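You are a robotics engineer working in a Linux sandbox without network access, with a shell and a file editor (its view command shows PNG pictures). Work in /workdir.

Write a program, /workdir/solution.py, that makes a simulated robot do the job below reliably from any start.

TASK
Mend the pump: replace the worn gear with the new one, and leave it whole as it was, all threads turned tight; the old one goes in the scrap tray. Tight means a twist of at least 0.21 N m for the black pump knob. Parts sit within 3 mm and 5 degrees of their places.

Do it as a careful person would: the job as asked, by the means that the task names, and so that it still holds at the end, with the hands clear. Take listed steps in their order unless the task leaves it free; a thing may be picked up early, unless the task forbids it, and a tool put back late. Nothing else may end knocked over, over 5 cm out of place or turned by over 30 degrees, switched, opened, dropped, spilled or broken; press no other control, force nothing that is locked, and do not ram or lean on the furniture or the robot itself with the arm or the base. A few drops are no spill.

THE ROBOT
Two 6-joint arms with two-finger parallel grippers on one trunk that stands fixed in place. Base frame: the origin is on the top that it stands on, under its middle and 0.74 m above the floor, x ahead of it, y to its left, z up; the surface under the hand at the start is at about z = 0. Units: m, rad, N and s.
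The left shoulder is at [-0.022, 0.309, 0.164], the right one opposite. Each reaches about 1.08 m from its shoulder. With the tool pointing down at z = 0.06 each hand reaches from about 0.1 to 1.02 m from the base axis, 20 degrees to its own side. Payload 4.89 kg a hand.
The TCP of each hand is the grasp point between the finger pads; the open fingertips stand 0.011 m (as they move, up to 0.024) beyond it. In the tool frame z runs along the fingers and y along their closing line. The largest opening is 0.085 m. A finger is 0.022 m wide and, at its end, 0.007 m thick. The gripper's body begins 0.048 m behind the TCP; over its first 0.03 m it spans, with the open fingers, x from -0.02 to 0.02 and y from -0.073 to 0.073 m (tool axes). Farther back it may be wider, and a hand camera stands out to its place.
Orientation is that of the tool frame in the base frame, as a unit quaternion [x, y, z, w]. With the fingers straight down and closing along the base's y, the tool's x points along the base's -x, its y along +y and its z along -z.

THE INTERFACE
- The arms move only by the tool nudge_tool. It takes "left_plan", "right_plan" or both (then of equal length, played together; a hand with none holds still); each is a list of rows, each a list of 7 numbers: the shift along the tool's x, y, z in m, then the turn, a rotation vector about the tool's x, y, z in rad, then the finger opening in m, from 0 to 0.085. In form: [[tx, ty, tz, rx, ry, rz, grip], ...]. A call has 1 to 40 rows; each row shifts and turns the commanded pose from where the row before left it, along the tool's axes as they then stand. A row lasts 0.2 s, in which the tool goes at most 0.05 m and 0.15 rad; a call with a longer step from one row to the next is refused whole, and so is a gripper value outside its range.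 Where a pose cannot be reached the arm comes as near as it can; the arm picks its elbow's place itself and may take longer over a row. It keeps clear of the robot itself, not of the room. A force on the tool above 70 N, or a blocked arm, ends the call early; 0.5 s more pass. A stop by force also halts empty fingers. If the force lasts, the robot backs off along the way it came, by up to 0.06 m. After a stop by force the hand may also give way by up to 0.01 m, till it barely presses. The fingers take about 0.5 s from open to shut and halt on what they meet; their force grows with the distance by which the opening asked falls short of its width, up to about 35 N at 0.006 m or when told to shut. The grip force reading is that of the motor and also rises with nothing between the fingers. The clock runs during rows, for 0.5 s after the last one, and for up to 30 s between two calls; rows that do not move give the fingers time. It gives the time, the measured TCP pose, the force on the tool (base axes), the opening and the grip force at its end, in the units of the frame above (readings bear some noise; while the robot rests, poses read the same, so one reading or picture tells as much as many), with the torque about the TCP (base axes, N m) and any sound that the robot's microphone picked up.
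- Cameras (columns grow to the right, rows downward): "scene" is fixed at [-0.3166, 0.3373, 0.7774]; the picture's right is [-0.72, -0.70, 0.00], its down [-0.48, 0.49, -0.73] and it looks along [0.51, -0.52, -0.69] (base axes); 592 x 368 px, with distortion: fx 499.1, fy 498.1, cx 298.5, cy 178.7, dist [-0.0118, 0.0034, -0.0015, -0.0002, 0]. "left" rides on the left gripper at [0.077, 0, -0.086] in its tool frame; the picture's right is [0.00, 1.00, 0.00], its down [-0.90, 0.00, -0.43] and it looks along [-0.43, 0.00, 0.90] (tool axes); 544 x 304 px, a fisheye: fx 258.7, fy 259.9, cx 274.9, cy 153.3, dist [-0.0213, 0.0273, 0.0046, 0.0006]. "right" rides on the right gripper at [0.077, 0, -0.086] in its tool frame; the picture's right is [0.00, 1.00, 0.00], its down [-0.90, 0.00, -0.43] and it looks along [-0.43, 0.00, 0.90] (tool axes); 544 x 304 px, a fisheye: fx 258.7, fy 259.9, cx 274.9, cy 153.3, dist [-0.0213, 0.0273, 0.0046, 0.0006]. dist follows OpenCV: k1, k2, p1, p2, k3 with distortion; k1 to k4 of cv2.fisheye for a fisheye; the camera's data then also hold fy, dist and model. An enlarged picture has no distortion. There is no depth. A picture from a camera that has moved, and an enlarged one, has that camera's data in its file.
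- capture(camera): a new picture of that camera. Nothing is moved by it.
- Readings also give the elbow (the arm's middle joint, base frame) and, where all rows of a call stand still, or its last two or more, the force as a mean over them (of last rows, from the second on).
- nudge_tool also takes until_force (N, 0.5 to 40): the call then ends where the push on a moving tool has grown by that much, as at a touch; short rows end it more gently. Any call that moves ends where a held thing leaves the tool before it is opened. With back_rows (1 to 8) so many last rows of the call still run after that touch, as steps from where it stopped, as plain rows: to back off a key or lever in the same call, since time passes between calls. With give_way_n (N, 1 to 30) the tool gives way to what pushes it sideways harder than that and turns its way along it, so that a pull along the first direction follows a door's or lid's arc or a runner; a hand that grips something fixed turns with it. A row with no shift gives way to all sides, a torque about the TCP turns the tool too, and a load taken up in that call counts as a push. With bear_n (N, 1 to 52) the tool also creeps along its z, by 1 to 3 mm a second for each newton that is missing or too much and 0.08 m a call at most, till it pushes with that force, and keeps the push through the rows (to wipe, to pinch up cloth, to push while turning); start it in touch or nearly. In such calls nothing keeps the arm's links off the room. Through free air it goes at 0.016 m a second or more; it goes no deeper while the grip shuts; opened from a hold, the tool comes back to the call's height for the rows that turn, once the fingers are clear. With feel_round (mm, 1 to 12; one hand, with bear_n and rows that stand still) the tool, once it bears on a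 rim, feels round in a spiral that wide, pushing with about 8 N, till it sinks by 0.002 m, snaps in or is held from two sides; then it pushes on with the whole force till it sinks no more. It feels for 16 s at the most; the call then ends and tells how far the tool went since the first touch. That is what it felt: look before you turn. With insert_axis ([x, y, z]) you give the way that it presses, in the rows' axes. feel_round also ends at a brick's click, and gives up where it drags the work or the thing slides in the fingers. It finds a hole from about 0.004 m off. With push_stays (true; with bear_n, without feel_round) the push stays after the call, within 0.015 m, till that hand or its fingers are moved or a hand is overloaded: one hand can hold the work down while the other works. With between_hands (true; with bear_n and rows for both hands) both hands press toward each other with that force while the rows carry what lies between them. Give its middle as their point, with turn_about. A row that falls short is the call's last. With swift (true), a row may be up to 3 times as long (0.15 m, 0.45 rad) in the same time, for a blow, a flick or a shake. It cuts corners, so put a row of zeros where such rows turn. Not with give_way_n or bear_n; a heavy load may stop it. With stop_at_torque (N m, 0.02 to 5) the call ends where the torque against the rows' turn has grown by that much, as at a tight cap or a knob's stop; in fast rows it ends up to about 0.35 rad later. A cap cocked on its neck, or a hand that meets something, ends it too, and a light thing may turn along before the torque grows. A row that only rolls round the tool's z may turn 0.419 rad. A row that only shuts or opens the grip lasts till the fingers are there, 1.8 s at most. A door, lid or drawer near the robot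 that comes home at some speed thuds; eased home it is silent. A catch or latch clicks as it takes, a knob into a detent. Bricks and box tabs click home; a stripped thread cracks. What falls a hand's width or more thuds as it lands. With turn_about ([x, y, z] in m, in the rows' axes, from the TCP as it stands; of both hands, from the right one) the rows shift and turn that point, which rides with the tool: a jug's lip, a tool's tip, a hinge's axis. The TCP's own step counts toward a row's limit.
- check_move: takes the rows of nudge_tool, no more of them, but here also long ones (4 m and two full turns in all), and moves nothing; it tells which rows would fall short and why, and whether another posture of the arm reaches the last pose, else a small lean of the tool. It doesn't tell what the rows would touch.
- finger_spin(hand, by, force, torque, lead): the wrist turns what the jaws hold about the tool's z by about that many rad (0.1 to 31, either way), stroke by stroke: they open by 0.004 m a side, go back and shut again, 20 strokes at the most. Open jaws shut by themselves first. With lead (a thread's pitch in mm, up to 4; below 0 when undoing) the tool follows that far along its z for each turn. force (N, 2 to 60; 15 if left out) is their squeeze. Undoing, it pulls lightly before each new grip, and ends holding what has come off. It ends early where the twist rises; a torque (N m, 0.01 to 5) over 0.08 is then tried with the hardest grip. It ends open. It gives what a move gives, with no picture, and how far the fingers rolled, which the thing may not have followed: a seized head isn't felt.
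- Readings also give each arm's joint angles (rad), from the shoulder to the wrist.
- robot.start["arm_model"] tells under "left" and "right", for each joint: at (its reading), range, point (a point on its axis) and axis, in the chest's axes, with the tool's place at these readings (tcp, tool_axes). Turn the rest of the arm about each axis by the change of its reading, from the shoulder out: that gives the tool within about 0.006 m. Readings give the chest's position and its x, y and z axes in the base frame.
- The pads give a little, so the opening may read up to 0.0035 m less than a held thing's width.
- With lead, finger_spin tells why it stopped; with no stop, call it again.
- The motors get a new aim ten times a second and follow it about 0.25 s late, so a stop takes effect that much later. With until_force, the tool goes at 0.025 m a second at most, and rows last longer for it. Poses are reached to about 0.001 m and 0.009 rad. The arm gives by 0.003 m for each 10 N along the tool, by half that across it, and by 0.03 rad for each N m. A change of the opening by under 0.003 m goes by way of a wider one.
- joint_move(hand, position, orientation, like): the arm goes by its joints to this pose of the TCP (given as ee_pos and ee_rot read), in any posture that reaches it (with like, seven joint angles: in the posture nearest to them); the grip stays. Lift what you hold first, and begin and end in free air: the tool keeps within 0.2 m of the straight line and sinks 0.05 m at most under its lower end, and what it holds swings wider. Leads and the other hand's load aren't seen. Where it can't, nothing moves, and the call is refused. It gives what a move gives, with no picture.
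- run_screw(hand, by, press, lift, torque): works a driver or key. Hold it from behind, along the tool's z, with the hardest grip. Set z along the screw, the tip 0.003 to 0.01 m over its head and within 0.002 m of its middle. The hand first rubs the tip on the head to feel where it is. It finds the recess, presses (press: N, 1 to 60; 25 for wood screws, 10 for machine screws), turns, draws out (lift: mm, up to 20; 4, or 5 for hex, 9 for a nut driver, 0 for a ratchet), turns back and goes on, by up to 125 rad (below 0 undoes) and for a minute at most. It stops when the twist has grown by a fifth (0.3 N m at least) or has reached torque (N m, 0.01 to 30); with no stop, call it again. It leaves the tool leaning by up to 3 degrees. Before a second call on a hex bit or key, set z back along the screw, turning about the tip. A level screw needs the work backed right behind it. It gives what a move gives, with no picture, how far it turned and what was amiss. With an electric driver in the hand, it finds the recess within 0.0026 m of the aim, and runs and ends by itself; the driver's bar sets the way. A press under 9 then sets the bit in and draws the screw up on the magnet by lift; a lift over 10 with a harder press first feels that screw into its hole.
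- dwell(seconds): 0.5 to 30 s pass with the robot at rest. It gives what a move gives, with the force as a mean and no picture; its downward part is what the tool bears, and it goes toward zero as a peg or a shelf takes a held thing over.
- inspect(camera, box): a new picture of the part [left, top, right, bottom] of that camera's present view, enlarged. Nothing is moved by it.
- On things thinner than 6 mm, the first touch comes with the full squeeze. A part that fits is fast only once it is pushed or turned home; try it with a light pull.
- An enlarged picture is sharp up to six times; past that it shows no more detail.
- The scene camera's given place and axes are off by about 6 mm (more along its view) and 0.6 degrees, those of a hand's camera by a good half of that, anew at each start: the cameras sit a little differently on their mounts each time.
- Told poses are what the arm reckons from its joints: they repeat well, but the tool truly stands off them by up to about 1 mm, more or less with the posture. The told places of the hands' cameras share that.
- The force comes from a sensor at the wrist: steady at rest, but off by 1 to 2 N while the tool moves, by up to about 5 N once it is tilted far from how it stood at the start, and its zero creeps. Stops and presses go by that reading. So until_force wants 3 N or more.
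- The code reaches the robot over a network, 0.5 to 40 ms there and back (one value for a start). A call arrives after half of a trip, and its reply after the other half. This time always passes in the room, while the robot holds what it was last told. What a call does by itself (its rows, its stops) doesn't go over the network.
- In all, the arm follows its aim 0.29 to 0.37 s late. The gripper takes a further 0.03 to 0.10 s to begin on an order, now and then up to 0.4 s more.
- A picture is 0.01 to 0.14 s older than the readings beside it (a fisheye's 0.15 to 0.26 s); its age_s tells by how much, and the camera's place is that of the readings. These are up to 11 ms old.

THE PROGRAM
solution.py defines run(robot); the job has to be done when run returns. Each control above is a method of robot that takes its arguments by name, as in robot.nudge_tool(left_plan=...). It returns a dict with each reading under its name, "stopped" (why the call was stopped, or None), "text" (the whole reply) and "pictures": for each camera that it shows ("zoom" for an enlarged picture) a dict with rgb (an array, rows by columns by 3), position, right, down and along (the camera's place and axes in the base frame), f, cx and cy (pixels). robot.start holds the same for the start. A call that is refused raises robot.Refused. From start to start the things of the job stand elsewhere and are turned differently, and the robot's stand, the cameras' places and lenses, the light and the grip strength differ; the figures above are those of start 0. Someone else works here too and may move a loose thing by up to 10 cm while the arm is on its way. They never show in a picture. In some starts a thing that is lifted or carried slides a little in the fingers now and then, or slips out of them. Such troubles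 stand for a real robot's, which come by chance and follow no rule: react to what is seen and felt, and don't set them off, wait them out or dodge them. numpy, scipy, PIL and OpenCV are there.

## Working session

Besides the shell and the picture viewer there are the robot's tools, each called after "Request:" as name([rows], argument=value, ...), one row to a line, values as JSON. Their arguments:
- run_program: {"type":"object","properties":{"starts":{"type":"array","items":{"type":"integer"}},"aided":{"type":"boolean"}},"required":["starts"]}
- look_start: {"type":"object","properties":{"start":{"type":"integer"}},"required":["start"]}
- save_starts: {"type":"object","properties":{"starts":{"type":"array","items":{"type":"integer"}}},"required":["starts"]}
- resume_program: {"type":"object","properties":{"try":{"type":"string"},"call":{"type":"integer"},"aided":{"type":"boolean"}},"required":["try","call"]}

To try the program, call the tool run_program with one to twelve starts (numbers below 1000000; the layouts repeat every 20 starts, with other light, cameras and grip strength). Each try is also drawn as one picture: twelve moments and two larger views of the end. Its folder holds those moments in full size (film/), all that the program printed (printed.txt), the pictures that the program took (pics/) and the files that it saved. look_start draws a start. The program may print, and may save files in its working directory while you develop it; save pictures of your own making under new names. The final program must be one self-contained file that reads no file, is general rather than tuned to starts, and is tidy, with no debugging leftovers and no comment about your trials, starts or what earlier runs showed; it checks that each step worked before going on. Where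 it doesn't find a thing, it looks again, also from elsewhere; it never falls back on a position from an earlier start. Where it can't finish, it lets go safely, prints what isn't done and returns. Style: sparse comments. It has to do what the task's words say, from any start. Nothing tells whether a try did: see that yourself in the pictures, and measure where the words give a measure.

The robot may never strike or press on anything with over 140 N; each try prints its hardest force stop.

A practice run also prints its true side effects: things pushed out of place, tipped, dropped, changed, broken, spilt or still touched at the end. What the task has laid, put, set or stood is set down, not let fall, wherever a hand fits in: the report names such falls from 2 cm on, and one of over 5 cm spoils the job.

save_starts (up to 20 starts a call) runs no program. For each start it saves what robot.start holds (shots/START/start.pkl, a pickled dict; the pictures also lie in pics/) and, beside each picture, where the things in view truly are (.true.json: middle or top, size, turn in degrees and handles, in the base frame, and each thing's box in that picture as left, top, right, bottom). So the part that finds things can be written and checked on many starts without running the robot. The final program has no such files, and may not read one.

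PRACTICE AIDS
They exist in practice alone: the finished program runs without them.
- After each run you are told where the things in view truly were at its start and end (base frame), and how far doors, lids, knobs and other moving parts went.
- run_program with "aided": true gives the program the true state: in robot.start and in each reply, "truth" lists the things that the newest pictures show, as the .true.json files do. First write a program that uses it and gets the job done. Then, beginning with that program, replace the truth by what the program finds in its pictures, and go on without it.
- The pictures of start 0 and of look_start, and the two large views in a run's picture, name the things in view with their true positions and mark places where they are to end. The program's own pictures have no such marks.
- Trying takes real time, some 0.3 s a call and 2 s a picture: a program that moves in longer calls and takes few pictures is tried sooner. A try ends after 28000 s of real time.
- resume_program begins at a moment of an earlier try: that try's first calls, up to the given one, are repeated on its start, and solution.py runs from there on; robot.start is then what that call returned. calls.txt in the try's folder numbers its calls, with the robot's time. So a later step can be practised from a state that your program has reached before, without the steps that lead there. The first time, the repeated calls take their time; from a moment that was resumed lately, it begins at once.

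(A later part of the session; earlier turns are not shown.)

```bash
cd /workdir && cat src/b2_scene.py src/c_arm.py
```

```text
def log_colour(rgb):
    return np.log(cv2.GaussianBlur(rgb.astype(np.float32), (0, 0), 0.7) + 8)


def table_tint(rgb):
    c = log_colour(rgb)
    green = c[..., 1] - 0.5 * (c[..., 0] + c[..., 2])
    return np.median(c[green > np.percentile(green, 75)], 0)


def colours(view):
    """Masks by colour, judged against the green table top."""
    c = log_colour(view.rgb) - view.tint
    r, b, light = c[..., 0] - c[..., 1], c[..., 2] - c[..., 1], c.mean(-1)
    table = (np.abs(r + b) < 0.13) & (np.abs(r - b) < 0.25) & (light > -0.85)
    masks = {"table": table,
             "white": ~table & (np.abs(r - b) < 0.3) & (light > -0.25),
             "black": ~table & (np.abs(r - b) < 0.25) & (light < -0.55),
             "blue": (b - r > 0.17) & (b > 0.24) & (light < 0.45) & (light > -0.9),
             "brown": (r - b > 0.2) & (r < 0.65) & (b < 0.1),
             "red": (r > 0.45) & (c[..., 0] > -0.4)}
    return {name: mask.astype(np.float32) for name, mask in masks.items()}


def ring_share(mask, at, radius):
    a = np.arange(48) * PI / 24
    return map_coordinates(mask, [at[1] + radius * np.sin(a), at[0] + radius * np.cos(a)], order=0).mean()


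def sightings(view, shape):
    """Rough poses of the patches on the table that have the shape's colour and size, the likeliest first."""
    centre, half, res = np.array([view.eye[0], view.eye[1], shape.top * 0.8]), 0.7, 0.002
    masks = colours(view)
    patch, seen = view.plan(masks[shape.colour], centre, half, res)
    table = view.plan(masks["table"], centre, half, res)[0] * seen
    found = []
    for outline in cv2.findContours(((patch > 0.5) & seen).astype(np.uint8), cv2.RETR_EXTERNAL,
                                    cv2.CHAIN_APPROX_SIMPLE)[0]:
        at, (a, b), angle = cv2.minAreaRect(outline)
        size = cv2.contourArea(outline) * res ** 2 / shape.area
        long = max(a, b) * res / (2 * shape.radius)
        if 0.3 < size < 3 and 0.6 < long < 1.7:
            share = ring_share(table, at, max(a, b) * 0.6 + 3)
            p = np.r_[centre[:2] + np.array(at) * res - half, 0]
            if share > 0.35:
                found.append((abs(np.log(size)) - share, frame(p, np.radians(angle + 90 * (b > a)))))
    return [T for _, T in sorted(found, key=lambda f: f[0])]


def pump_sightings(views):
    """Rough poses of two black knobs on a white cover that stand at their true height, the likeliest first."""
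    centre, half, res = np.array([0.3, 0, COVER_Z + 0.016]), 0.6, 0.002
    spots, white, table = 0, 0, 0
    for view in views:
        masks = colours(view)
        dark, seen = view.plan(-np.log(view.rgb.mean(-1) + 40).astype(np.float32), centre, half, res)
        spots = spots + (cv2.GaussianBlur(dark, (0, 0), 4) - cv2.GaussianBlur(dark, (0, 0), 9)) * seen / len(views)
        white = np.maximum(white, view.plan(masks["white"], centre, half, res)[0])
        table = np.maximum(table, view.plan(masks["table"], centre * [1, 1, 0], half, res)[0])
    peaks = np.argwhere((spots == cv2.dilate(spots, np.ones((15, 15)))) & (spots > 0.05))[:, ::-1]
    found = []
    for i, a in enumerate(peaks):
        for b in peaks[:i]:
            miss = abs(np.linalg.norm(a - b) * res - 2 * STUD_OUT)
            middle = (a + b) / 2
            if miss < 0.01 and ring_share(white, middle, 4) > 0.7 and ring_share(table, middle, 0.115 / res) > 0.45:
                score = min(spots[a[1], a[0]], spots[b[1], b[0]]) - 10 * miss
                found.append((-score, frame([*(centre[:2] + middle * res - half), 0], np.arctan2(*(a - b)[::-1]))))
    return [T for _, T in sorted(found, key=lambda f: f[0])]


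class Thing:
    """Something on the table; home is the place that it has in the whole pump."""

    def __init__(self, shape, pose, home=None):
        self.shape, self.pose, self.home = shape, pose, home

    def distance(self, X):
        return self.shape.distance(apply(inv(self.pose), X))

    def middle(self):
        return apply(self.pose, self.shape.middle)

    def points(self):
        return apply(self.pose, self.shape.points)

    def upright(self):
        return tilt_of(self.pose) < 0.01


class Skyline:
    """How high the things stand over each spot of the table, each of them grown sideways by spread."""
    RES, HALF = 0.002, 450

    def __init__(self, things, spread):
        self.top = np.zeros((2 * self.HALF + 1,) * 2, np.float32)
        hulls = [apply(thing.pose, block.hull) for thing in things for block in thing.shape.blocks]
        for X in sorted(hulls, key=lambda X: X[:, 2].max()):
            cv2.fillConvexPoly(self.top, cv2.convexHull(self.cell(X)), X[:, 2].max())
        size = 2 * round(spread / self.RES) + 1
        self.top = cv2.dilate(self.top, cv2.getStructuringElement(cv2.MORPH_ELLIPSE, (size, size)))

    def cell(self, X):
        return np.round(X[..., :2] / self.RES + self.HALF).clip(0, 2 * self.HALF).astype(np.int32)

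    def gap(self, X):
        """How far the lowest of the points is above it."""
        i = self.cell(X)
        return (X[..., 2] - self.top[i[..., 1], i[..., 0]]).min()

    def margin(self, X):
        i = self.cell(X)
        return cv2.distanceTransform((self.top == 0).astype(np.uint8), cv2.DIST_L2, 5)[i[..., 1], i[..., 0]] * self.RES


class Table:
    """Maps of the bare table top, and of the room beside the leaning leaflet and the walls."""
    CENTRE, HALF, RES, STOREY = np.array([0.3, 0.0, 0.0]), 0.8, 0.005, 0.03

    def __init__(self, views, known):
        g = np.arange(round(2 * self.HALF / self.RES) + 1) * self.RES - self.HALF
        cells = self.CENTRE + np.stack(np.broadcast_arrays(g, g[:, None], 0), -1)
        bare = pale = False
        for view in views:
            masks = colours(view)
            table, seen = view.plan(masks["table"], self.CENTRE, self.HALF, self.RES)
            bare = bare | (table > 0.5) & seen
            pale = pale | (view.plan(masks["white"], self.CENTRE, self.HALF, self.RES)[0] > 0.5) & seen
        gap = np.min([thing.distance(cells) for thing in known], 0)
        top = cv2.medianBlur((bare | (gap < 0.012)).astype(np.uint8), 3).astype(bool)
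        self.bare = self.reach_of(~top) - self.reach_of(top)
        tall = (pale & ~bare & (gap > 0.012) & (cells[..., 0] > 0.15)).astype(np.uint8)
        tall = cv2.morphologyEx(tall, cv2.MORPH_OPEN, np.ones((3, 3)))
        _, label, stats, _ = cv2.connectedComponentsWithStats(tall)
        tall = (stats[label, cv2.CC_STAT_AREA] * self.RES ** 2 > 0.004) & (label > 0)
        tall = cv2.morphologyEx(tall.astype(np.uint8), cv2.MORPH_CLOSE, np.ones((25, 25))).astype(bool) & ~bare
        self.storeys = np.array([self.reach_of(tall & np.roll(tall, int(0.42 * k * self.STOREY / self.RES), 1))
                                 for k in range(10)] + [np.ones(tall.shape)])

    def reach_of(self, mask):
        return cv2.distanceTransform((~mask).astype(np.uint8), cv2.DIST_L2, 5) * self.RES

    def cell(self, X):
        i = np.round((X - self.CENTRE + self.HALF)[..., :2] / self.RES).astype(int).clip(0, len(self.bare) - 1)
        return i[..., 1], i[..., 0]

    def margin(self, X):
        """How far inside the bare top; negative outside."""
        return self.bare[self.cell(X)]

    def room(self, X):
        return self.storeys[((X[..., 2] / self.STOREY).astype(int).clip(0, 10), *self.cell(X))]


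def outline_mask(view, shape, pose, scale=1.0):
    mask = np.zeros(np.round(np.array(view.rgb.shape[:2]) * scale).astype(int), np.uint8)
    for block in shape.blocks:
        uv = (view.project(apply(pose, block.hull)) + 0.5) * scale - 0.5
        cv2.fillConvexPoly(mask, cv2.convexHull((uv.clip(-5000, 5000) * 16).astype(np.int32)), 1, shift=4)
    return mask


def likeness(view, shape, others):
    """How much each pixel looks like the part, from -1 to 1; 0 on other things of its colour."""
    like = 2 * colours(view)[shape.colour] - 1
    for thing in others:
        if thing.shape.colour == shape.colour:
            like[(outline_mask(view, thing.shape, thing.pose) > 0) & (like > 0)] = 0
    return like


def spots(views, shape, others, table):
    """Points in space where the views agree on a patch of the part's colour and size, with their strength."""
    half, res, levels = 0.7, 0.004, np.arange(0.012, 0.1, 0.012)
    images = [np.maximum(likeness(view, shape, others), 0) for view in views]
    size, layers = 0.5 * np.sqrt(shape.area / PI) / res, []
    for z in levels:
        flat, seen = np.array([view.plan(image, table.CENTRE + z * UP, half, res)
                               for view, image in zip(views, images)]).swapaxes(0, 1)
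        share = (flat * seen).sum(0) / np.maximum(seen.sum(0), 1.5)
        layers.append(cv2.GaussianBlur(share, (0, 0), size) - cv2.GaussianBlur(share, (0, 0), 3 * size) - 0.5 * z)
    strength = np.max(layers, 0)
    i, j = np.nonzero((strength == cv2.dilate(strength, np.ones((int(4 * size),) * 2))) & (strength > 0.15))
    X = table.CENTRE + np.c_[j * res - half, i * res - half, levels[np.argmax(layers, 0)[i, j]]]
    keep = (table.margin(X) > -0.03) & (table.room(X * [1, 1, 0]) > 0)
    return list(zip(X[keep], strength[i, j][keep]))


class Patch:
    """A coarse picture of the likeness round a spot, blank where the fingers hide it."""

    def __init__(self, view, shape, spot, others):
        depth = (spot - view.eye) @ view.pose[:3, 2]
        self.view, self.shape, self.scale = view, shape, depth / view.f[0] / (np.sqrt(shape.area) / 40)
        size = outline_mask(view, shape, frame(spot), self.scale).shape[::-1]
        like = cv2.resize(likeness(view, shape, others), size, interpolation=cv2.INTER_AREA)
        if shape.round:
            like = cv2.morphologyEx(like, cv2.MORPH_CLOSE, cv2.getStructuringElement(cv2.MORPH_ELLIPSE, (11, 11)))
        uv = (np.dstack(np.meshgrid(*map(np.arange, size))) + 0.5) / self.scale - 0.5
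        rays = np.dstack([(uv - view.c) / view.f, np.ones(like.shape)]) @ view.pose[:3, :3].T
        self.like = like * view.sees(view.eye + depth * rays)

    def cover(self, pose):
        return self.like[outline_mask(self.view, self.shape, pose, self.scale) > 0].sum() / 1600

    def contrast(self, pose):
        """How much more like the part its inside is than a band round it, from -1 to 1."""
        mask = outline_mask(self.view, self.shape, pose, self.scale)
        band = cv2.dilate(mask, np.ones((11, 11))) > mask
        return (self.like[mask > 0].sum() / max(mask.sum(), 400) - self.like[band].sum() / max(band.sum(), 1)) / 2


def fit_freely(views, shape, spot, others):
    """The pose, in any attitude, in which the part best covers its colour in the views, and how well it does."""
    patches, skyline = [Patch(view, shape, spot, others) for view in views], Skyline(others, 0)
    random = np.random.default_rng(0)

    def pose_of(T):
        return T @ frame(-shape.middle)

    def score(T):
        afloat = abs(skyline.gap(apply(pose_of(T), shape.points)))
        return np.mean([patch.cover(pose_of(T)) for patch in patches]) - 10 * min(afloat, 0.005)

    def climb(best, T, step, count):
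        for _ in range(count):
            d = random.normal(size=6) * step * random.uniform(0.2, 1) * (random.random(6) < 0.6)
            trial = moved(T, d * ([0.4 * shape.radius] * 3 + [0.5] * 3))
            best, T = max((best, T), (score(trial), trial), key=lambda pair: pair[0])
        return best, T

    pool = [(-9.0, pitched(frame(spot, yaw), tilt)) for tilt in np.linspace(0, PI, 5) for yaw in np.arange(10) * PI / 5]
    for step, count, keep in ((1, 50, 24), (0.5, 100, 10), (0.2, 200, 4), (0.08, 200, 1)):
        pool = sorted((climb(*pair, step, count) for pair in pool), key=lambda pair: -pair[0])[:keep]
    pose = pose_of(pool[0][1])
    return np.median([patch.contrast(pose) for patch in patches]), pose


FLIP = np.array([-1.0, 1.0, -1.0])
WRIST, LINK = 0.242 * UP, 0.055


class Arm:
    """One arm. Its poses are those of the hand frame: z up the fingers, x away from the camera."""

    def __init__(self, robot, side):
        self.robot, self.side = robot, side
        self.sign = 1 if side == "right" else -1
        model = robot.start["arm_model"][side]
        self.base = np.array(model["point"][0])
        self.roll_limit = model["range"][6][1] - 0.12
        self.lens, self.mount = robot.start["pictures"][side], np.zeros(6)
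        self.opening, self.tint = 0.085, None
        self.load = self.offset = self.grip = None
        self.read(robot.start)
        self.aim = self.pose.copy()

    def read(self, reply):
        def get(key):
            return np.array(reply[f"{self.side}_{key}"])

        self.reply = reply
        self.pose = frame(get("ee_pos"))
        self.pose[:3, :3] = Rot.from_quat(get("ee_rot")).as_matrix() * FLIP
        self.gap, self.joints = float(get("finger_gap")), get("joint angles")
        self.force = get("mean force" if f"{self.side}_mean force" in reply else "contact_force")
        self.twist = get("torque")[2]
        self.stopped = reply["stopped"]

    def unwound(self, T):
        """T's yaw, counted the way the wrist now stands."""
        now = self.sign * (self.joints[0] - self.joints[6])
        return now + wrap(yaw_of(T) - now)

    def bearing(self, T):
        """The direction in which the arm points with its hand at T."""
        d = apply(T, WRIST) - self.base
        return np.arctan2(d[1], d[0]) - self.sign * np.arcsin(min(1, 0.133 / np.hypot(d[0], d[1])))

    def yaw_range(self, T):
        return self.bearing(T) + self.roll_limit * np.array([-1, 1])

    def links(self, T):
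        """The centres of balls of radius LINK that hold the wrist and the end of the forearm."""
        back = -heading(self.bearing(T))
        across = np.cross(UP, back)
        wrist = apply(T, WRIST)
        joint = wrist + 0.1 * unit(np.cross(across, T[:3, 2]))
        forearm = joint - 0.13 * self.sign * across
        return np.array([apply(T, 0.65 * WRIST), wrist, apply(T, 1.1 * WRIST), joint, (joint + forearm) / 2, forearm,
                         forearm + 0.1 * back + 0.03 * UP])

    def may_reach(self, T):
        """A quick test of the wrist's travel."""
        return abs(wrap(yaw_of(T) - self.bearing(T))) < self.roll_limit + 0.01

    def yaw_for(self, T, before):
        low, high = self.yaw_range(T)
        options = yaw_of(T) + 2 * PI * np.arange(-1, 2)
        return min(options, key=lambda a: abs(a - before) + 100 * max(low - a, a - high, 0))

    def row(self, step):
        return [*map(float, step[:3] * FLIP), *map(float, step[3:6] * FLIP), self.opening]

    def still(self, count=1):
        return [self.row(np.zeros(6))] * count

    def poses(self, path, stride, turn):
        """The steps from the commanded pose through the path."""
        A, a = self.aim, self.unwound(self.aim)
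        for B in path:
            b = self.yaw_for(B, a)
            lean_a, lean_b = (Rot.from_matrix((frame(0, -y) @ T)[:3, :3]).as_rotvec() for T, y in ((A, a), (B, b)))
            n = int(max(1, np.ceil(np.linalg.norm(pos(B) - pos(A)) / stride),
                        np.ceil((abs(b - a) + np.linalg.norm(lean_b - lean_a)) / turn)))
            for t in np.arange(1, n + 1) / n:
                yield moved(frame(pos(A) + t * (pos(B) - pos(A)), a + t * (b - a)),
                            np.r_[0, 0, 0, lean_a + t * (lean_b - lean_a)])
            A, a = B, b

    def rows(self, path, stride=0.04, turn=0.14):
        poses = [self.aim, *self.poses(path, stride, turn)]
        return [self.row(step_between(A, B)) for A, B in zip(poses, poses[1:])]

    def roll(self, angle, rise=0.0, rate=0.4):
        n = int(abs(angle) / rate) + 1
        return [self.row(np.array([0, 0, rise, 0, 0, angle]) / n)] * n

    def play(self, rows, **options):
        """Run the rows and keep track of the commanded pose; True if nothing stopped them."""
        for i in range(0, len(rows), 40):
            self.read(self.robot.nudge_tool(**{self.side + "_plan": rows[i:i + 40]}, **options))
            for row in rows[i:i + 40]:
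                self.aim = moved(self.aim, np.array(row[:6]) * np.tile(FLIP, 2))
            stopped = self.stopped
            if stopped or "bear_n" in options:
                self.resync()
            if self.load and not self.holds(self.grip.width):
                self.lose_load()
            if stopped:
                return False
        return True

    def lose_load(self):
        part, self.load = self.load, None
        self.go(self.pose)
        if self.holds(self.grip.width):
            self.load = part
            return
        part.pose = self.pose @ self.offset
        raise Slipped(part)

    def resync(self):
        """Take the measured pose for the commanded one wherever they have clearly parted."""
        d = step_between(self.aim, self.pose)
        self.aim = moved(self.aim, d * (np.abs(d) > [0.001, 0.001, 0.0005, 0.02, 0.02, 0.02]))

    def go(self, *path, stride=0.04, settle=2):
        """Move through free air, and learn from the rest pose where the commanded one lies."""
        slack = np.array([0.0006] * 3 + [0.007] * 3)
        for way in (path, path[-1:]):
            done = self.play(self.rows(way, stride) + self.still(settle))
            d = step_between(self.aim, self.pose)
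            self.aim = moved(self.aim, d - 0.7 * np.clip(d, -slack, slack))
            miss = np.linalg.norm(pos(self.pose) - pos(path[-1]))
            if not done or not 0.0015 < miss < 0.02:
                break
        return done and miss < 0.006

    def can(self, path):
        try:
            reply = self.robot.check_move(**{self.side + "_plan": self.rows(path, 4.0, 1.6)})
        except self.robot.Refused:
            return False
        return "short" not in reply["text"]

        self.opening = float(opening)
        self.play(self.still())

    def holds(self, width):
        return -0.005 < self.gap - width < 0.003

    def feel(self, goal, force):
        """Move slowly to the goal; True if it touched something on the way."""
        return not self.play(self.rows([goal], 0.005), until_force=force)

    def view(self, picture):
        if self.tint is None:
            self.tint = table_tint(np.asarray(picture["rgb"])[..., :3])
        return View(picture, self.mount, self.pose, self.gap, self.tint)

    def capture(self):
        return self.view(self.robot.capture(camera=self.side)["pictures"][self.side])

    def zoom(self, centre, radius):
        """Enlarged picture of a ball."""
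        v = apply(inv(self.pose), centre) * FLIP - [0.077, 0, -0.086]
        x, y, z = v[1], v @ [-0.902, 0, -0.431], v @ [-0.431, 0, 0.902]
        r = np.hypot(x, y) + 1e-9
        size = np.array(np.shape(self.lens["rgb"])[1::-1])
        middle = self.lens["f"] * np.arctan2(r, z) / r * np.array([x, y]) + [self.lens["cx"], self.lens["cy"]]
        middle = np.clip(middle, 0, size)
        half = max(self.lens["f"] * radius / np.linalg.norm(v), 30)
        box = np.r_[np.maximum(middle - half, 0), np.minimum(middle + half, size)]
        return self.view(self.robot.inspect(camera=self.side, box=[int(b) for b in box])["pictures"]["zoom"])
```

```bash
cd /workdir && cat src/d_bench.py
```

```text
LEANS = (0.0, 0.3, -0.25, 0.5, -0.45, 0.7, -0.6, 0.9, 1.1)
AIMS = [(x, back) for back in (0.014, 0.018) for x in (0.0, -0.005, 0.005)] + [(-0.005, 0.022), (0.005, 0.022)]
SLID = np.array([1e-6, 0.0005, 0.006, 1e-6, 1e-6, 0.05])
ASKEW = np.array([0.003, 0.001, 0.004, 0.01, 0.06, 0.05])


@lru_cache(maxsize=None)
def hand_points(opening):
    """Points on the fingers, the palm and the camera."""
    w, tip = opening / 2, 1.8 * opening ** 2 - 0.0245
    side = np.array([(0.011, w, 0.014), (0.011, w, tip), (0.011, w + 0.008, tip), (0.011, w + 0.012, tip + 0.024),
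                     (0.014, w + 0.025, 0.02), (0.02, w + 0.035, 0.035), (0.02, 0.073, 0.048), (0.02, 0, 0.048)])
    side = np.vstack([np.linspace(a, b, int(np.linalg.norm(b - a) / 0.008) + 2)[:-1] for a, b in zip(side, side[1:])])
    return np.vstack([side * [a, b, 1] for a in (-1, -0.33, 0.33, 1) for b in (-1, 1)]
                     + [[(x, y, z) for y in (-0.04, 0, 0.04)]
                        for x, z in ((-0.105, 0.07), (-0.08, 0.07), (-0.05, 0.07), (0.04, 0.075), (0.042, 0.11))])


def hover(T):
    return backed(shifted(T, 0.04 * UP), 0.022)


class Grip:
    """A way to pinch a part: the hand's pose, and its poses for putting the part down at the origin."""

    def __init__(self, pose, hand, handle, width, rests):
        self.hand, self.handle, self.width = hand, handle, width
        self.opening = width + (0.014 if width > 0.05 else 0.02)
        hands = [(rest, rest @ inv(pose) @ hand) for rest in rests]
        self.rests = [(rest, T) for rest, T in hands
                      if tilt_of(T) < 1.15 and apply(T, hand_points(width))[:, 2].min() > 0.0015]


class Bench:
    """The two arms among the things on the table: reaching, finding, taking and setting down."""

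    def __init__(self, robot):
        self.arms = [Arm(robot, side) for side in ("right", "left")]
        self.main, self.helper = self.arms
        self.table, self.things, self.located = None, [], None

    def others(self, part):
        return [thing for thing in self.things if thing is not part]

    def room(self, arm, T):
        """How far the hand and the wrist would be from the leaflet and the walls."""
        if self.table is None:
            return 1.0 if T[2, 3] > 0.3 else 0.0
        return min(self.table.room(apply(T, hand_points(arm.opening))).min(),
                   self.table.room(arm.links(T) - LINK * UP).min() - LINK + 0.005)

    def clearance(self, arm, T, opening, part):
        """How far the open hand and the wrist would be from everything but the part."""
        X, links = apply(T, hand_points(opening)), arm.links(T)
        return min([self.room(arm, T) - 0.01, links[:, 2].min() - LINK - 0.01]
                   + [min(thing.distance(X).min(), thing.distance(links).min() - LINK) for thing in self.others(part)])

    def arc(self, arm, stations, floor, skyline):
        """The lowest path by way of the stations that takes the hand and its load over the things."""
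        line = [arm.aim, *arm.poses(stations, 0.005, 0.04)]
        X = hand_points(arm.opening or arm.grip.width)
        if arm.load:
            X = np.vstack([X, apply(arm.offset, arm.load.shape.points)])
        margin, ball = 0.012 if arm.load else 0.025, np.c_[disc(0.04)[::8], np.full(6, -LINK)]
        gaps = [min(skyline.gap(apply(T, X)), skyline.gap(arm.links(T)[:, None] + ball)) for T in line]
        z = maximum_filter1d([max(T[2, 3] + max(margin - gap, 0), floor) for T, gap in zip(line, gaps)], 3)
        z = np.minimum(np.maximum.accumulate(z), np.maximum.accumulate(z[::-1])[::-1])
        run = np.arange(len(line)) * 0.005
        z = (z - 3 * np.abs(run[:, None] - run)).max(1)
        corners = cv2.approxPolyDP(np.c_[run, z].astype(np.float32), 0.002, False)[:, 0, 0] / 0.005
        turns = [len(list(arm.poses(stations[:k], 0.005, 0.04))) for k in range(1, len(stations))]
        path = [at_height(line[i], z[i]) for i in sorted({*np.round(corners).astype(int), *turns})]
        if any(self.room(arm, at_height(T, h)) < 0.012 for T, h in zip(line[4::4], z[4::4])):
            return None
        return path + [stations[-1]]

    def route(self, arm, goal, *then):
        """A clear path to the goal that the arm can go, and can go on from; or None."""
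        wrist = apply((goal, *then)[-1], WRIST)
        if not arm.may_reach(goal) or min(apart(wrist, one.base) for one in self.arms) < 0.19:
            return None
        if min(self.room(arm, T) for T in (goal, *then)) < 0.012:
            return None
        skyline, refusals = Skyline(self.others(arm.load), 0.008 if arm.load else 0.016), 0
        for floor in (0.0, 0.155) if arm.load else (0.085, 0.36):
            via = frame([0.27, -0.1 * arm.sign, min(arm.aim[2, 3], goal[2, 3])], arm.sign)
            for detour in range(refusals, 2):
                path = self.arc(arm, [via] * detour + [goal], floor, skyline)
                if path and arm.can(path + list(then)):
                    return path
                refusals = detour + 1 if path else refusals
        return None

    def reach(self, arm, goal, *then):
        """Go to the goal if the arm can, and can go on from there."""
        self.make_way(arm)
        path = self.route(arm, goal, *then)
        if path and not arm.go(*path, stride=0.02 if arm.load else 0.045):
            raise Failed(f"the {arm.side} arm was stopped on its way")
        return path is not None

    def travel(self, arm, goal, *then):
        if not self.reach(arm, goal, *then):
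            raise Failed(f"the {arm.side} arm has no clear way")

    def make_way(self, arm):
        other = self.helper if arm is self.main else self.main
        rest = frame([0.33, -0.3 * other.sign, 0.6])
        if apart(pos(other.aim), pos(rest)) > 0.02 or other.aim[2, 3] < 0.58:
            other.go(at_height(other.aim, max(0.36, other.aim[2, 3])), frame([0.33, -0.24 * other.sign, 0.42]), rest,
                     stride=0.049)

    def overviews(self, order=(0, 1, 0, 1)):
        """Pictures of the whole table, by the main arm (0) and the helper (1), each from a new lookout."""
        lookouts = [iter([(0.24, 0.28), (0.03, 0.45), (-0.15, 0.4)]) for _ in self.arms]
        for k in order:
            arm, (y, lean) = (self.main, self.helper)[k], next(lookouts[k])
            arm.opening = 0.085
            if self.reach(arm, pitched(frame([0.33, -y * arm.sign, 0.42]), lean)):
                yield arm.capture()

    def look(self, arm, part, reach=0.02):
        """Find the upright part close to where it is thought to be."""
        shape = part.shape
        view = arm.zoom(apply(part.pose, shape.top * UP), shape.radius + reach)
        score, pose = match(view, shape, pos(part.pose), reach)
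        support, pose = refine(view, shape, pose)
        if score < 0.6 or support < 0.5:
            return False
        part.pose = turned_near(pose, yaw_of(part.pose), shape.period)
        return True

    def views_round(self, spot, part):
        """Slanting close views of a spot from several sides."""
        arm, skyline = self.main, Skyline(self.others(part), 0)
        arm.opening = 0.085
        yaws = arm.bearing(frame(spot)) + np.linspace(-2.5, 2.5, 5)
        if arm.unwound(arm.aim) > yaws[2]:
            yaws = yaws[::-1]
        views = []
        for back, up, turn in ((0.11, 0.15, 0), (0.06, 0.2, 0.6), (0.2, 0.3, 0)):
            yaws = yaws[::-1] if views else yaws
            for yaw in yaws[:5 if len(views) < 3 else 0] + turn:
                T = frame(spot + up * UP - back * heading(yaw), yaw)
                sight = np.linspace(spot, apply(T, np.array([-0.077, 0, 0.086])), 40)[4:]
                if len(views) < 4 and skyline.gap(sight) > 0 and self.reach(arm, T):
                    views.append(arm.zoom(spot, 1.6 * part.shape.radius + 0.025))
        return views

    def likely_spots(self, part):
        """Where to look closely for a lost part, the likeliest first."""
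        last, views, tried = part.middle(), [], []
        for view in self.overviews((0, 0, 0, 1, 1)):
            views.append(view)
            found = spots(views, part.shape, self.others(part), self.table) if len(views) > 1 else []
            for spot, strength in sorted(found, key=lambda f: apart(f[0], last) - f[1])[:len(views) - 1]:
                if strength - apart(spot, last) > 0.4 - 0.15 * len(views) and all(apart(spot, p) > 0.03 for p in tried):
                    tried.append(spot)
                    yield spot

    def locate(self, part):
        """Find the part anywhere, however it lies."""
        shape, others, yaw = part.shape, self.others(part), yaw_of(part.pose)
        for spot in self.likely_spots(part):
            views = self.views_round(spot, part)
            contrast, pose = fit_freely(views, shape, spot, others) if len(views) > 1 else (0, None)
            if contrast > 0.5:
                break
        else:
            raise Failed(f"the {shape.name} was not found")
        self.settle(part, pose)
        self.located = part
        if part.upright():
            part.pose = turned_near(part.pose, yaw, shape.period)
            d = None if part.home is None else pos(part.pose) - pos(part.home)
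            if d is not None and np.hypot(d[0], d[1]) < 0.004 and -0.005 < d[2] < 0.011:
                part.pose = part.home

    def settle(self, part, pose):
        """Give the part this pose, put right by what it must be resting on."""
        part.pose = part.shape.levelled(pose)
        gap = Skyline(self.others(part), 0).gap(part.points())
        if abs(gap) < 0.005:
            part.pose = shifted(part.pose, -gap * UP)

    def handles(self, part):
        """The part's handles, turned every way that the fingers could close on them."""
        axis = part.pose[:3, 2] + 1e-3 * self.main.aim[:3, 0]
        level = np.cross(UP, axis) @ part.pose[:3, :3]
        spins = np.arctan2(-level[0], level[1]) + np.arange(12) * PI / 6 if part.shape.round else (0, PI)
        for rank, (handle, width) in enumerate(part.shape.handles):
            for spin in spins:
                turned = frame(pos(handle), spin) @ shifted(handle, -pos(handle))
                if abs((part.pose @ turned)[2, 1]) < 0.7:
                    yield turned, width, rank

    def best_grip(self, part, pivot, handle, width, rests):
        """The (cost, grip) with the fingers along the pivot's z that leads nearest to upright, or None."""
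        found = []
        for k, (out, back) in enumerate(AIMS):
            T = moved(pivot, [out, 0, back, 0, 0, 0])
            X = apply(T, hand_points(width))
            if X[:, 2].min() < 0.0015 or part.distance(apply(T, hand_points(width + 0.01))).min() < 0.002:
                continue
            grip = Grip(part.pose, T, handle, width, rests)
            if grip.rests and min(thing.distance(X).min() for thing in self.others(part)) > 0.0005:
                rest, hand = grip.rests[0]
                found.append((3 * part.shape.disorder(rest) + tilt_of(T) + 0.5 * tilt_of(hand) + 0.05 * k, grip))
                if rest is rests[0]:
                    break
        return min(found, key=lambda f: f[0], default=None)

    def grips(self, part, arms, leans):
        """The (arm, grip) that leave room for the hand, the best first."""
        options = []
        for handle, width, rank in self.handles(part):
            pivot, rests = part.pose @ handle, part.shape.rests(handle)
            y = pivot[:3, 1].copy()
            x = unit(np.cross(y, UP))
            pivot[:3, :3] = np.c_[x, y, np.cross(x, y)]
            found = [self.best_grip(part, pitched(pivot, lean), handle, width, rests) for lean in leans]
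            for cost, grip in filter(None, found):
                for arm in arms:
                    gap = self.clearance(arm, grip.hand, grip.opening, part)
                    turn = abs(wrap(yaw_of(grip.hand) - yaw_of(arm.aim if part.shape.round else part.pose)))
                    cramped = max(0, 0.25 - apart(apply(grip.hand, WRIST), arm.base))
                    if gap > 0.0005:
                        options.append((cost + 0.15 * rank + abs(y[2]) + 0.1 * turn + 20 * max(0, 0.012 - gap)
                                        + 15 * cramped + (arm is self.helper), arm, grip))
        return [option[1:] for option in sorted(options, key=lambda option: option[0])]

    def hover_over(self, part, way):
        ways = [way] if way else [([self.main], [0.0])] * bool(part.upright()) + [(self.arms, LEANS)]
        for arms, leans in ways:
            for arm, grip in self.grips(part, arms, leans)[:120]:
                arm.opening = grip.opening
                if self.reach(arm, hover(grip.hand), grip.hand):
                    return arm, grip
        return None, None

    def pick(self, part, way=None):
        """Pick the part up, in the way (arms, leans) if one is given; returns the arm and whether the grip is exact."""
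        force = 12
        for _ in range(7):
            if not part.upright() and self.located is not part:
                self.locate(part)
            before, (arm, grip) = part.pose, self.hover_over(part, way)
            exact = arm and (part.pose is part.home or part.upright() and self.look(arm, part))
            if exact:
                turn = 0.0 if part.shape.round else wrap(yaw_of(part.pose) - yaw_of(before))
                grip.hand = frame(pos(part.pose), turn) @ shifted(grip.hand, -pos(before))
                if apart(pos(before), pos(part.pose)) > 0.01 or abs(turn) > 0.15:
                    continue
            trusted, self.located = exact or self.located is part, None
            if not (arm and trusted and self.grasp(arm, part, grip)):
                self.locate(part)
            elif self.lift(arm, force):
                return arm, exact
            else:
                self.release(arm)
                force = min(force + 12, 36)
        raise Failed(f"the {part.shape.name} could not be picked up")

    def grasp(self, arm, part, grip):
        """Come down on the part from the hover and shut the fingers."""
        above = shifted(grip.hand, 0.04 * UP)
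        arm.go(above, settle=1)
        if not arm.feel(grip.hand, 7) and arm.go(grip.hand):
            arm.set_grip(0)
            if arm.holds(grip.width):
                arm.load, arm.grip, arm.offset = part, grip, inv(arm.pose) @ part.pose
                arm.offset[1, 3] -= (arm.offset @ grip.handle)[1, 3]
                return True
            arm.set_grip(grip.opening)
        arm.go(above, stride=0.02)
        return False

    def lift(self, arm, force):
        """Lift the load by feel until it is clear; False if it sticks."""
        start, X = arm.aim, apply(arm.pose @ arm.offset, arm.load.shape.points)
        rise = max(0.012 - Skyline(self.others(arm.load), 0.006).gap(X), 0.008)
        if arm.feel(shifted(start, rise * UP), force):
            arm.go(start, stride=0.01)
            return False
        return True

    def look_at_load(self, arm):
        """Measure how the upright load sits in the fingers, which it may have slid in."""
        shape, pose = arm.load.shape, arm.pose @ arm.offset
        view = arm.zoom(apply(pose, (shape.top - 0.004) * UP), shape.radius + 0.012)
        for freedom, enough in ((SLID, 0.75), (ASKEW, 0.55)):
            fits = [refine(view, shape, shifted(pose, -sag * UP), freedom, (0.004, 0.002, 0.0007, 0.0004),
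                           backed(arm.pose, -0.012)) for sag in (0.0, 0.005, 0.01)]
            support, found = max(fits, key=lambda fit: fit[0] + 0.1 * (fit is fits[0]))
            if support > enough:
                arm.offset = inv(arm.pose) @ found
                return True
        return False

    def release(self, arm, rise=0.05):
        arm.load = None
        arm.set_grip(arm.grip.width + 0.014)
        arm.go(shifted(arm.aim, rise * UP), stride=0.025)

    def set_down(self, arm, hands, guard=0.014):
        """Put the load down with the hand at the first of these poses that it can reach and that meets the ground."""
        part, taken, refusals = arm.load, [], 0
        for T in hands:
            place = T @ arm.offset
            if refusals > 60 or any(apart(pos(place), p) < 0.05 for p in taken):
                continue
            if self.clearance(arm, T, arm.grip.width + 0.014, part) < 0.008:
                continue
            if not self.reach(arm, shifted(T, guard * UP), T):
                refusals += 1
                continue
            if arm.feel(shifted(T, -0.008 * UP), 4.5) and arm.pose[2, 3] < T[2, 3] + 0.012:
                self.settle(part, place)
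                self.release(arm)
                return True
            taken.append(pos(place))
            arm.go(shifted(T, (guard + 0.01) * UP))
        return False

    def free_places(self, arm, hand, toward):
        """Where the hand, turned any way, puts its load on the bare table within easy reach; the best first."""
        part, skyline = arm.load, Skyline(self.others(arm.load), 0)
        P = np.array([[x, y, 0] for x in np.arange(0.08, 0.6, 0.01) for y in np.arange(-0.6, 0.6, 0.01)])
        spans = np.array([apart(P.T, one.base) for one in (self.main, self.helper, arm)])
        P = P[(spans.min(0) > 0.26) & (spans[[0, 2]].max(0) < 0.72) & (apart(P.T, (0, 0)) > 0.125)]
        hand = shifted(hand, -apply(hand @ arm.offset, part.shape.points)[:, 2].min() * UP)
        wanted, options = 0.025 if tilt_of(hand @ arm.offset) < 0.1 else 0.06, []
        way = apart(P.T, pos(arm.pose)) + 0.7 * apart(P.T, toward)
        for turn in np.arange(-3, 5) * PI / 4:
            T = frame(0, yaw_of(arm.aim) - yaw_of(hand) + turn) @ hand
            X = P[:, None] + apply(T @ arm.offset, part.shape.points[::3]) * [1, 1, 0]
            margin = np.min([self.table.margin(X), self.table.room(X + 0.1 * UP) - 0.03, skyline.margin(X)], (0, 2))
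            cost = way + 0.04 * abs(turn) + 8 * np.maximum(wanted - margin, 0)
            options += [(c, p, T) for c, p, m in zip(cost, P, margin) if m > 0.012]
        tried = []
        for _, p, T in sorted(options, key=lambda option: option[0]):
            if len(tried) < 400 and all(T is not other or apart(p, q) > 0.025 for q, other in tried):
                tried.append((p, T))
                if any(self.room(self.main, frame(p + 0.03 * UP, yaw_of(T) + a)) > 0.015 for a in (0, PI)):
                    yield shifted(T, p)

    def set_aside(self, arm, toward):
        """Put the load on the table, not far from a thing that it has to go to, as upright as the grip allows."""
        if not any(self.set_down(arm, self.free_places(arm, hand, pos(toward.pose))) for _, hand in arm.grip.rests):
            raise Failed(f"there is no free place for the {arm.load.shape.name}")
```

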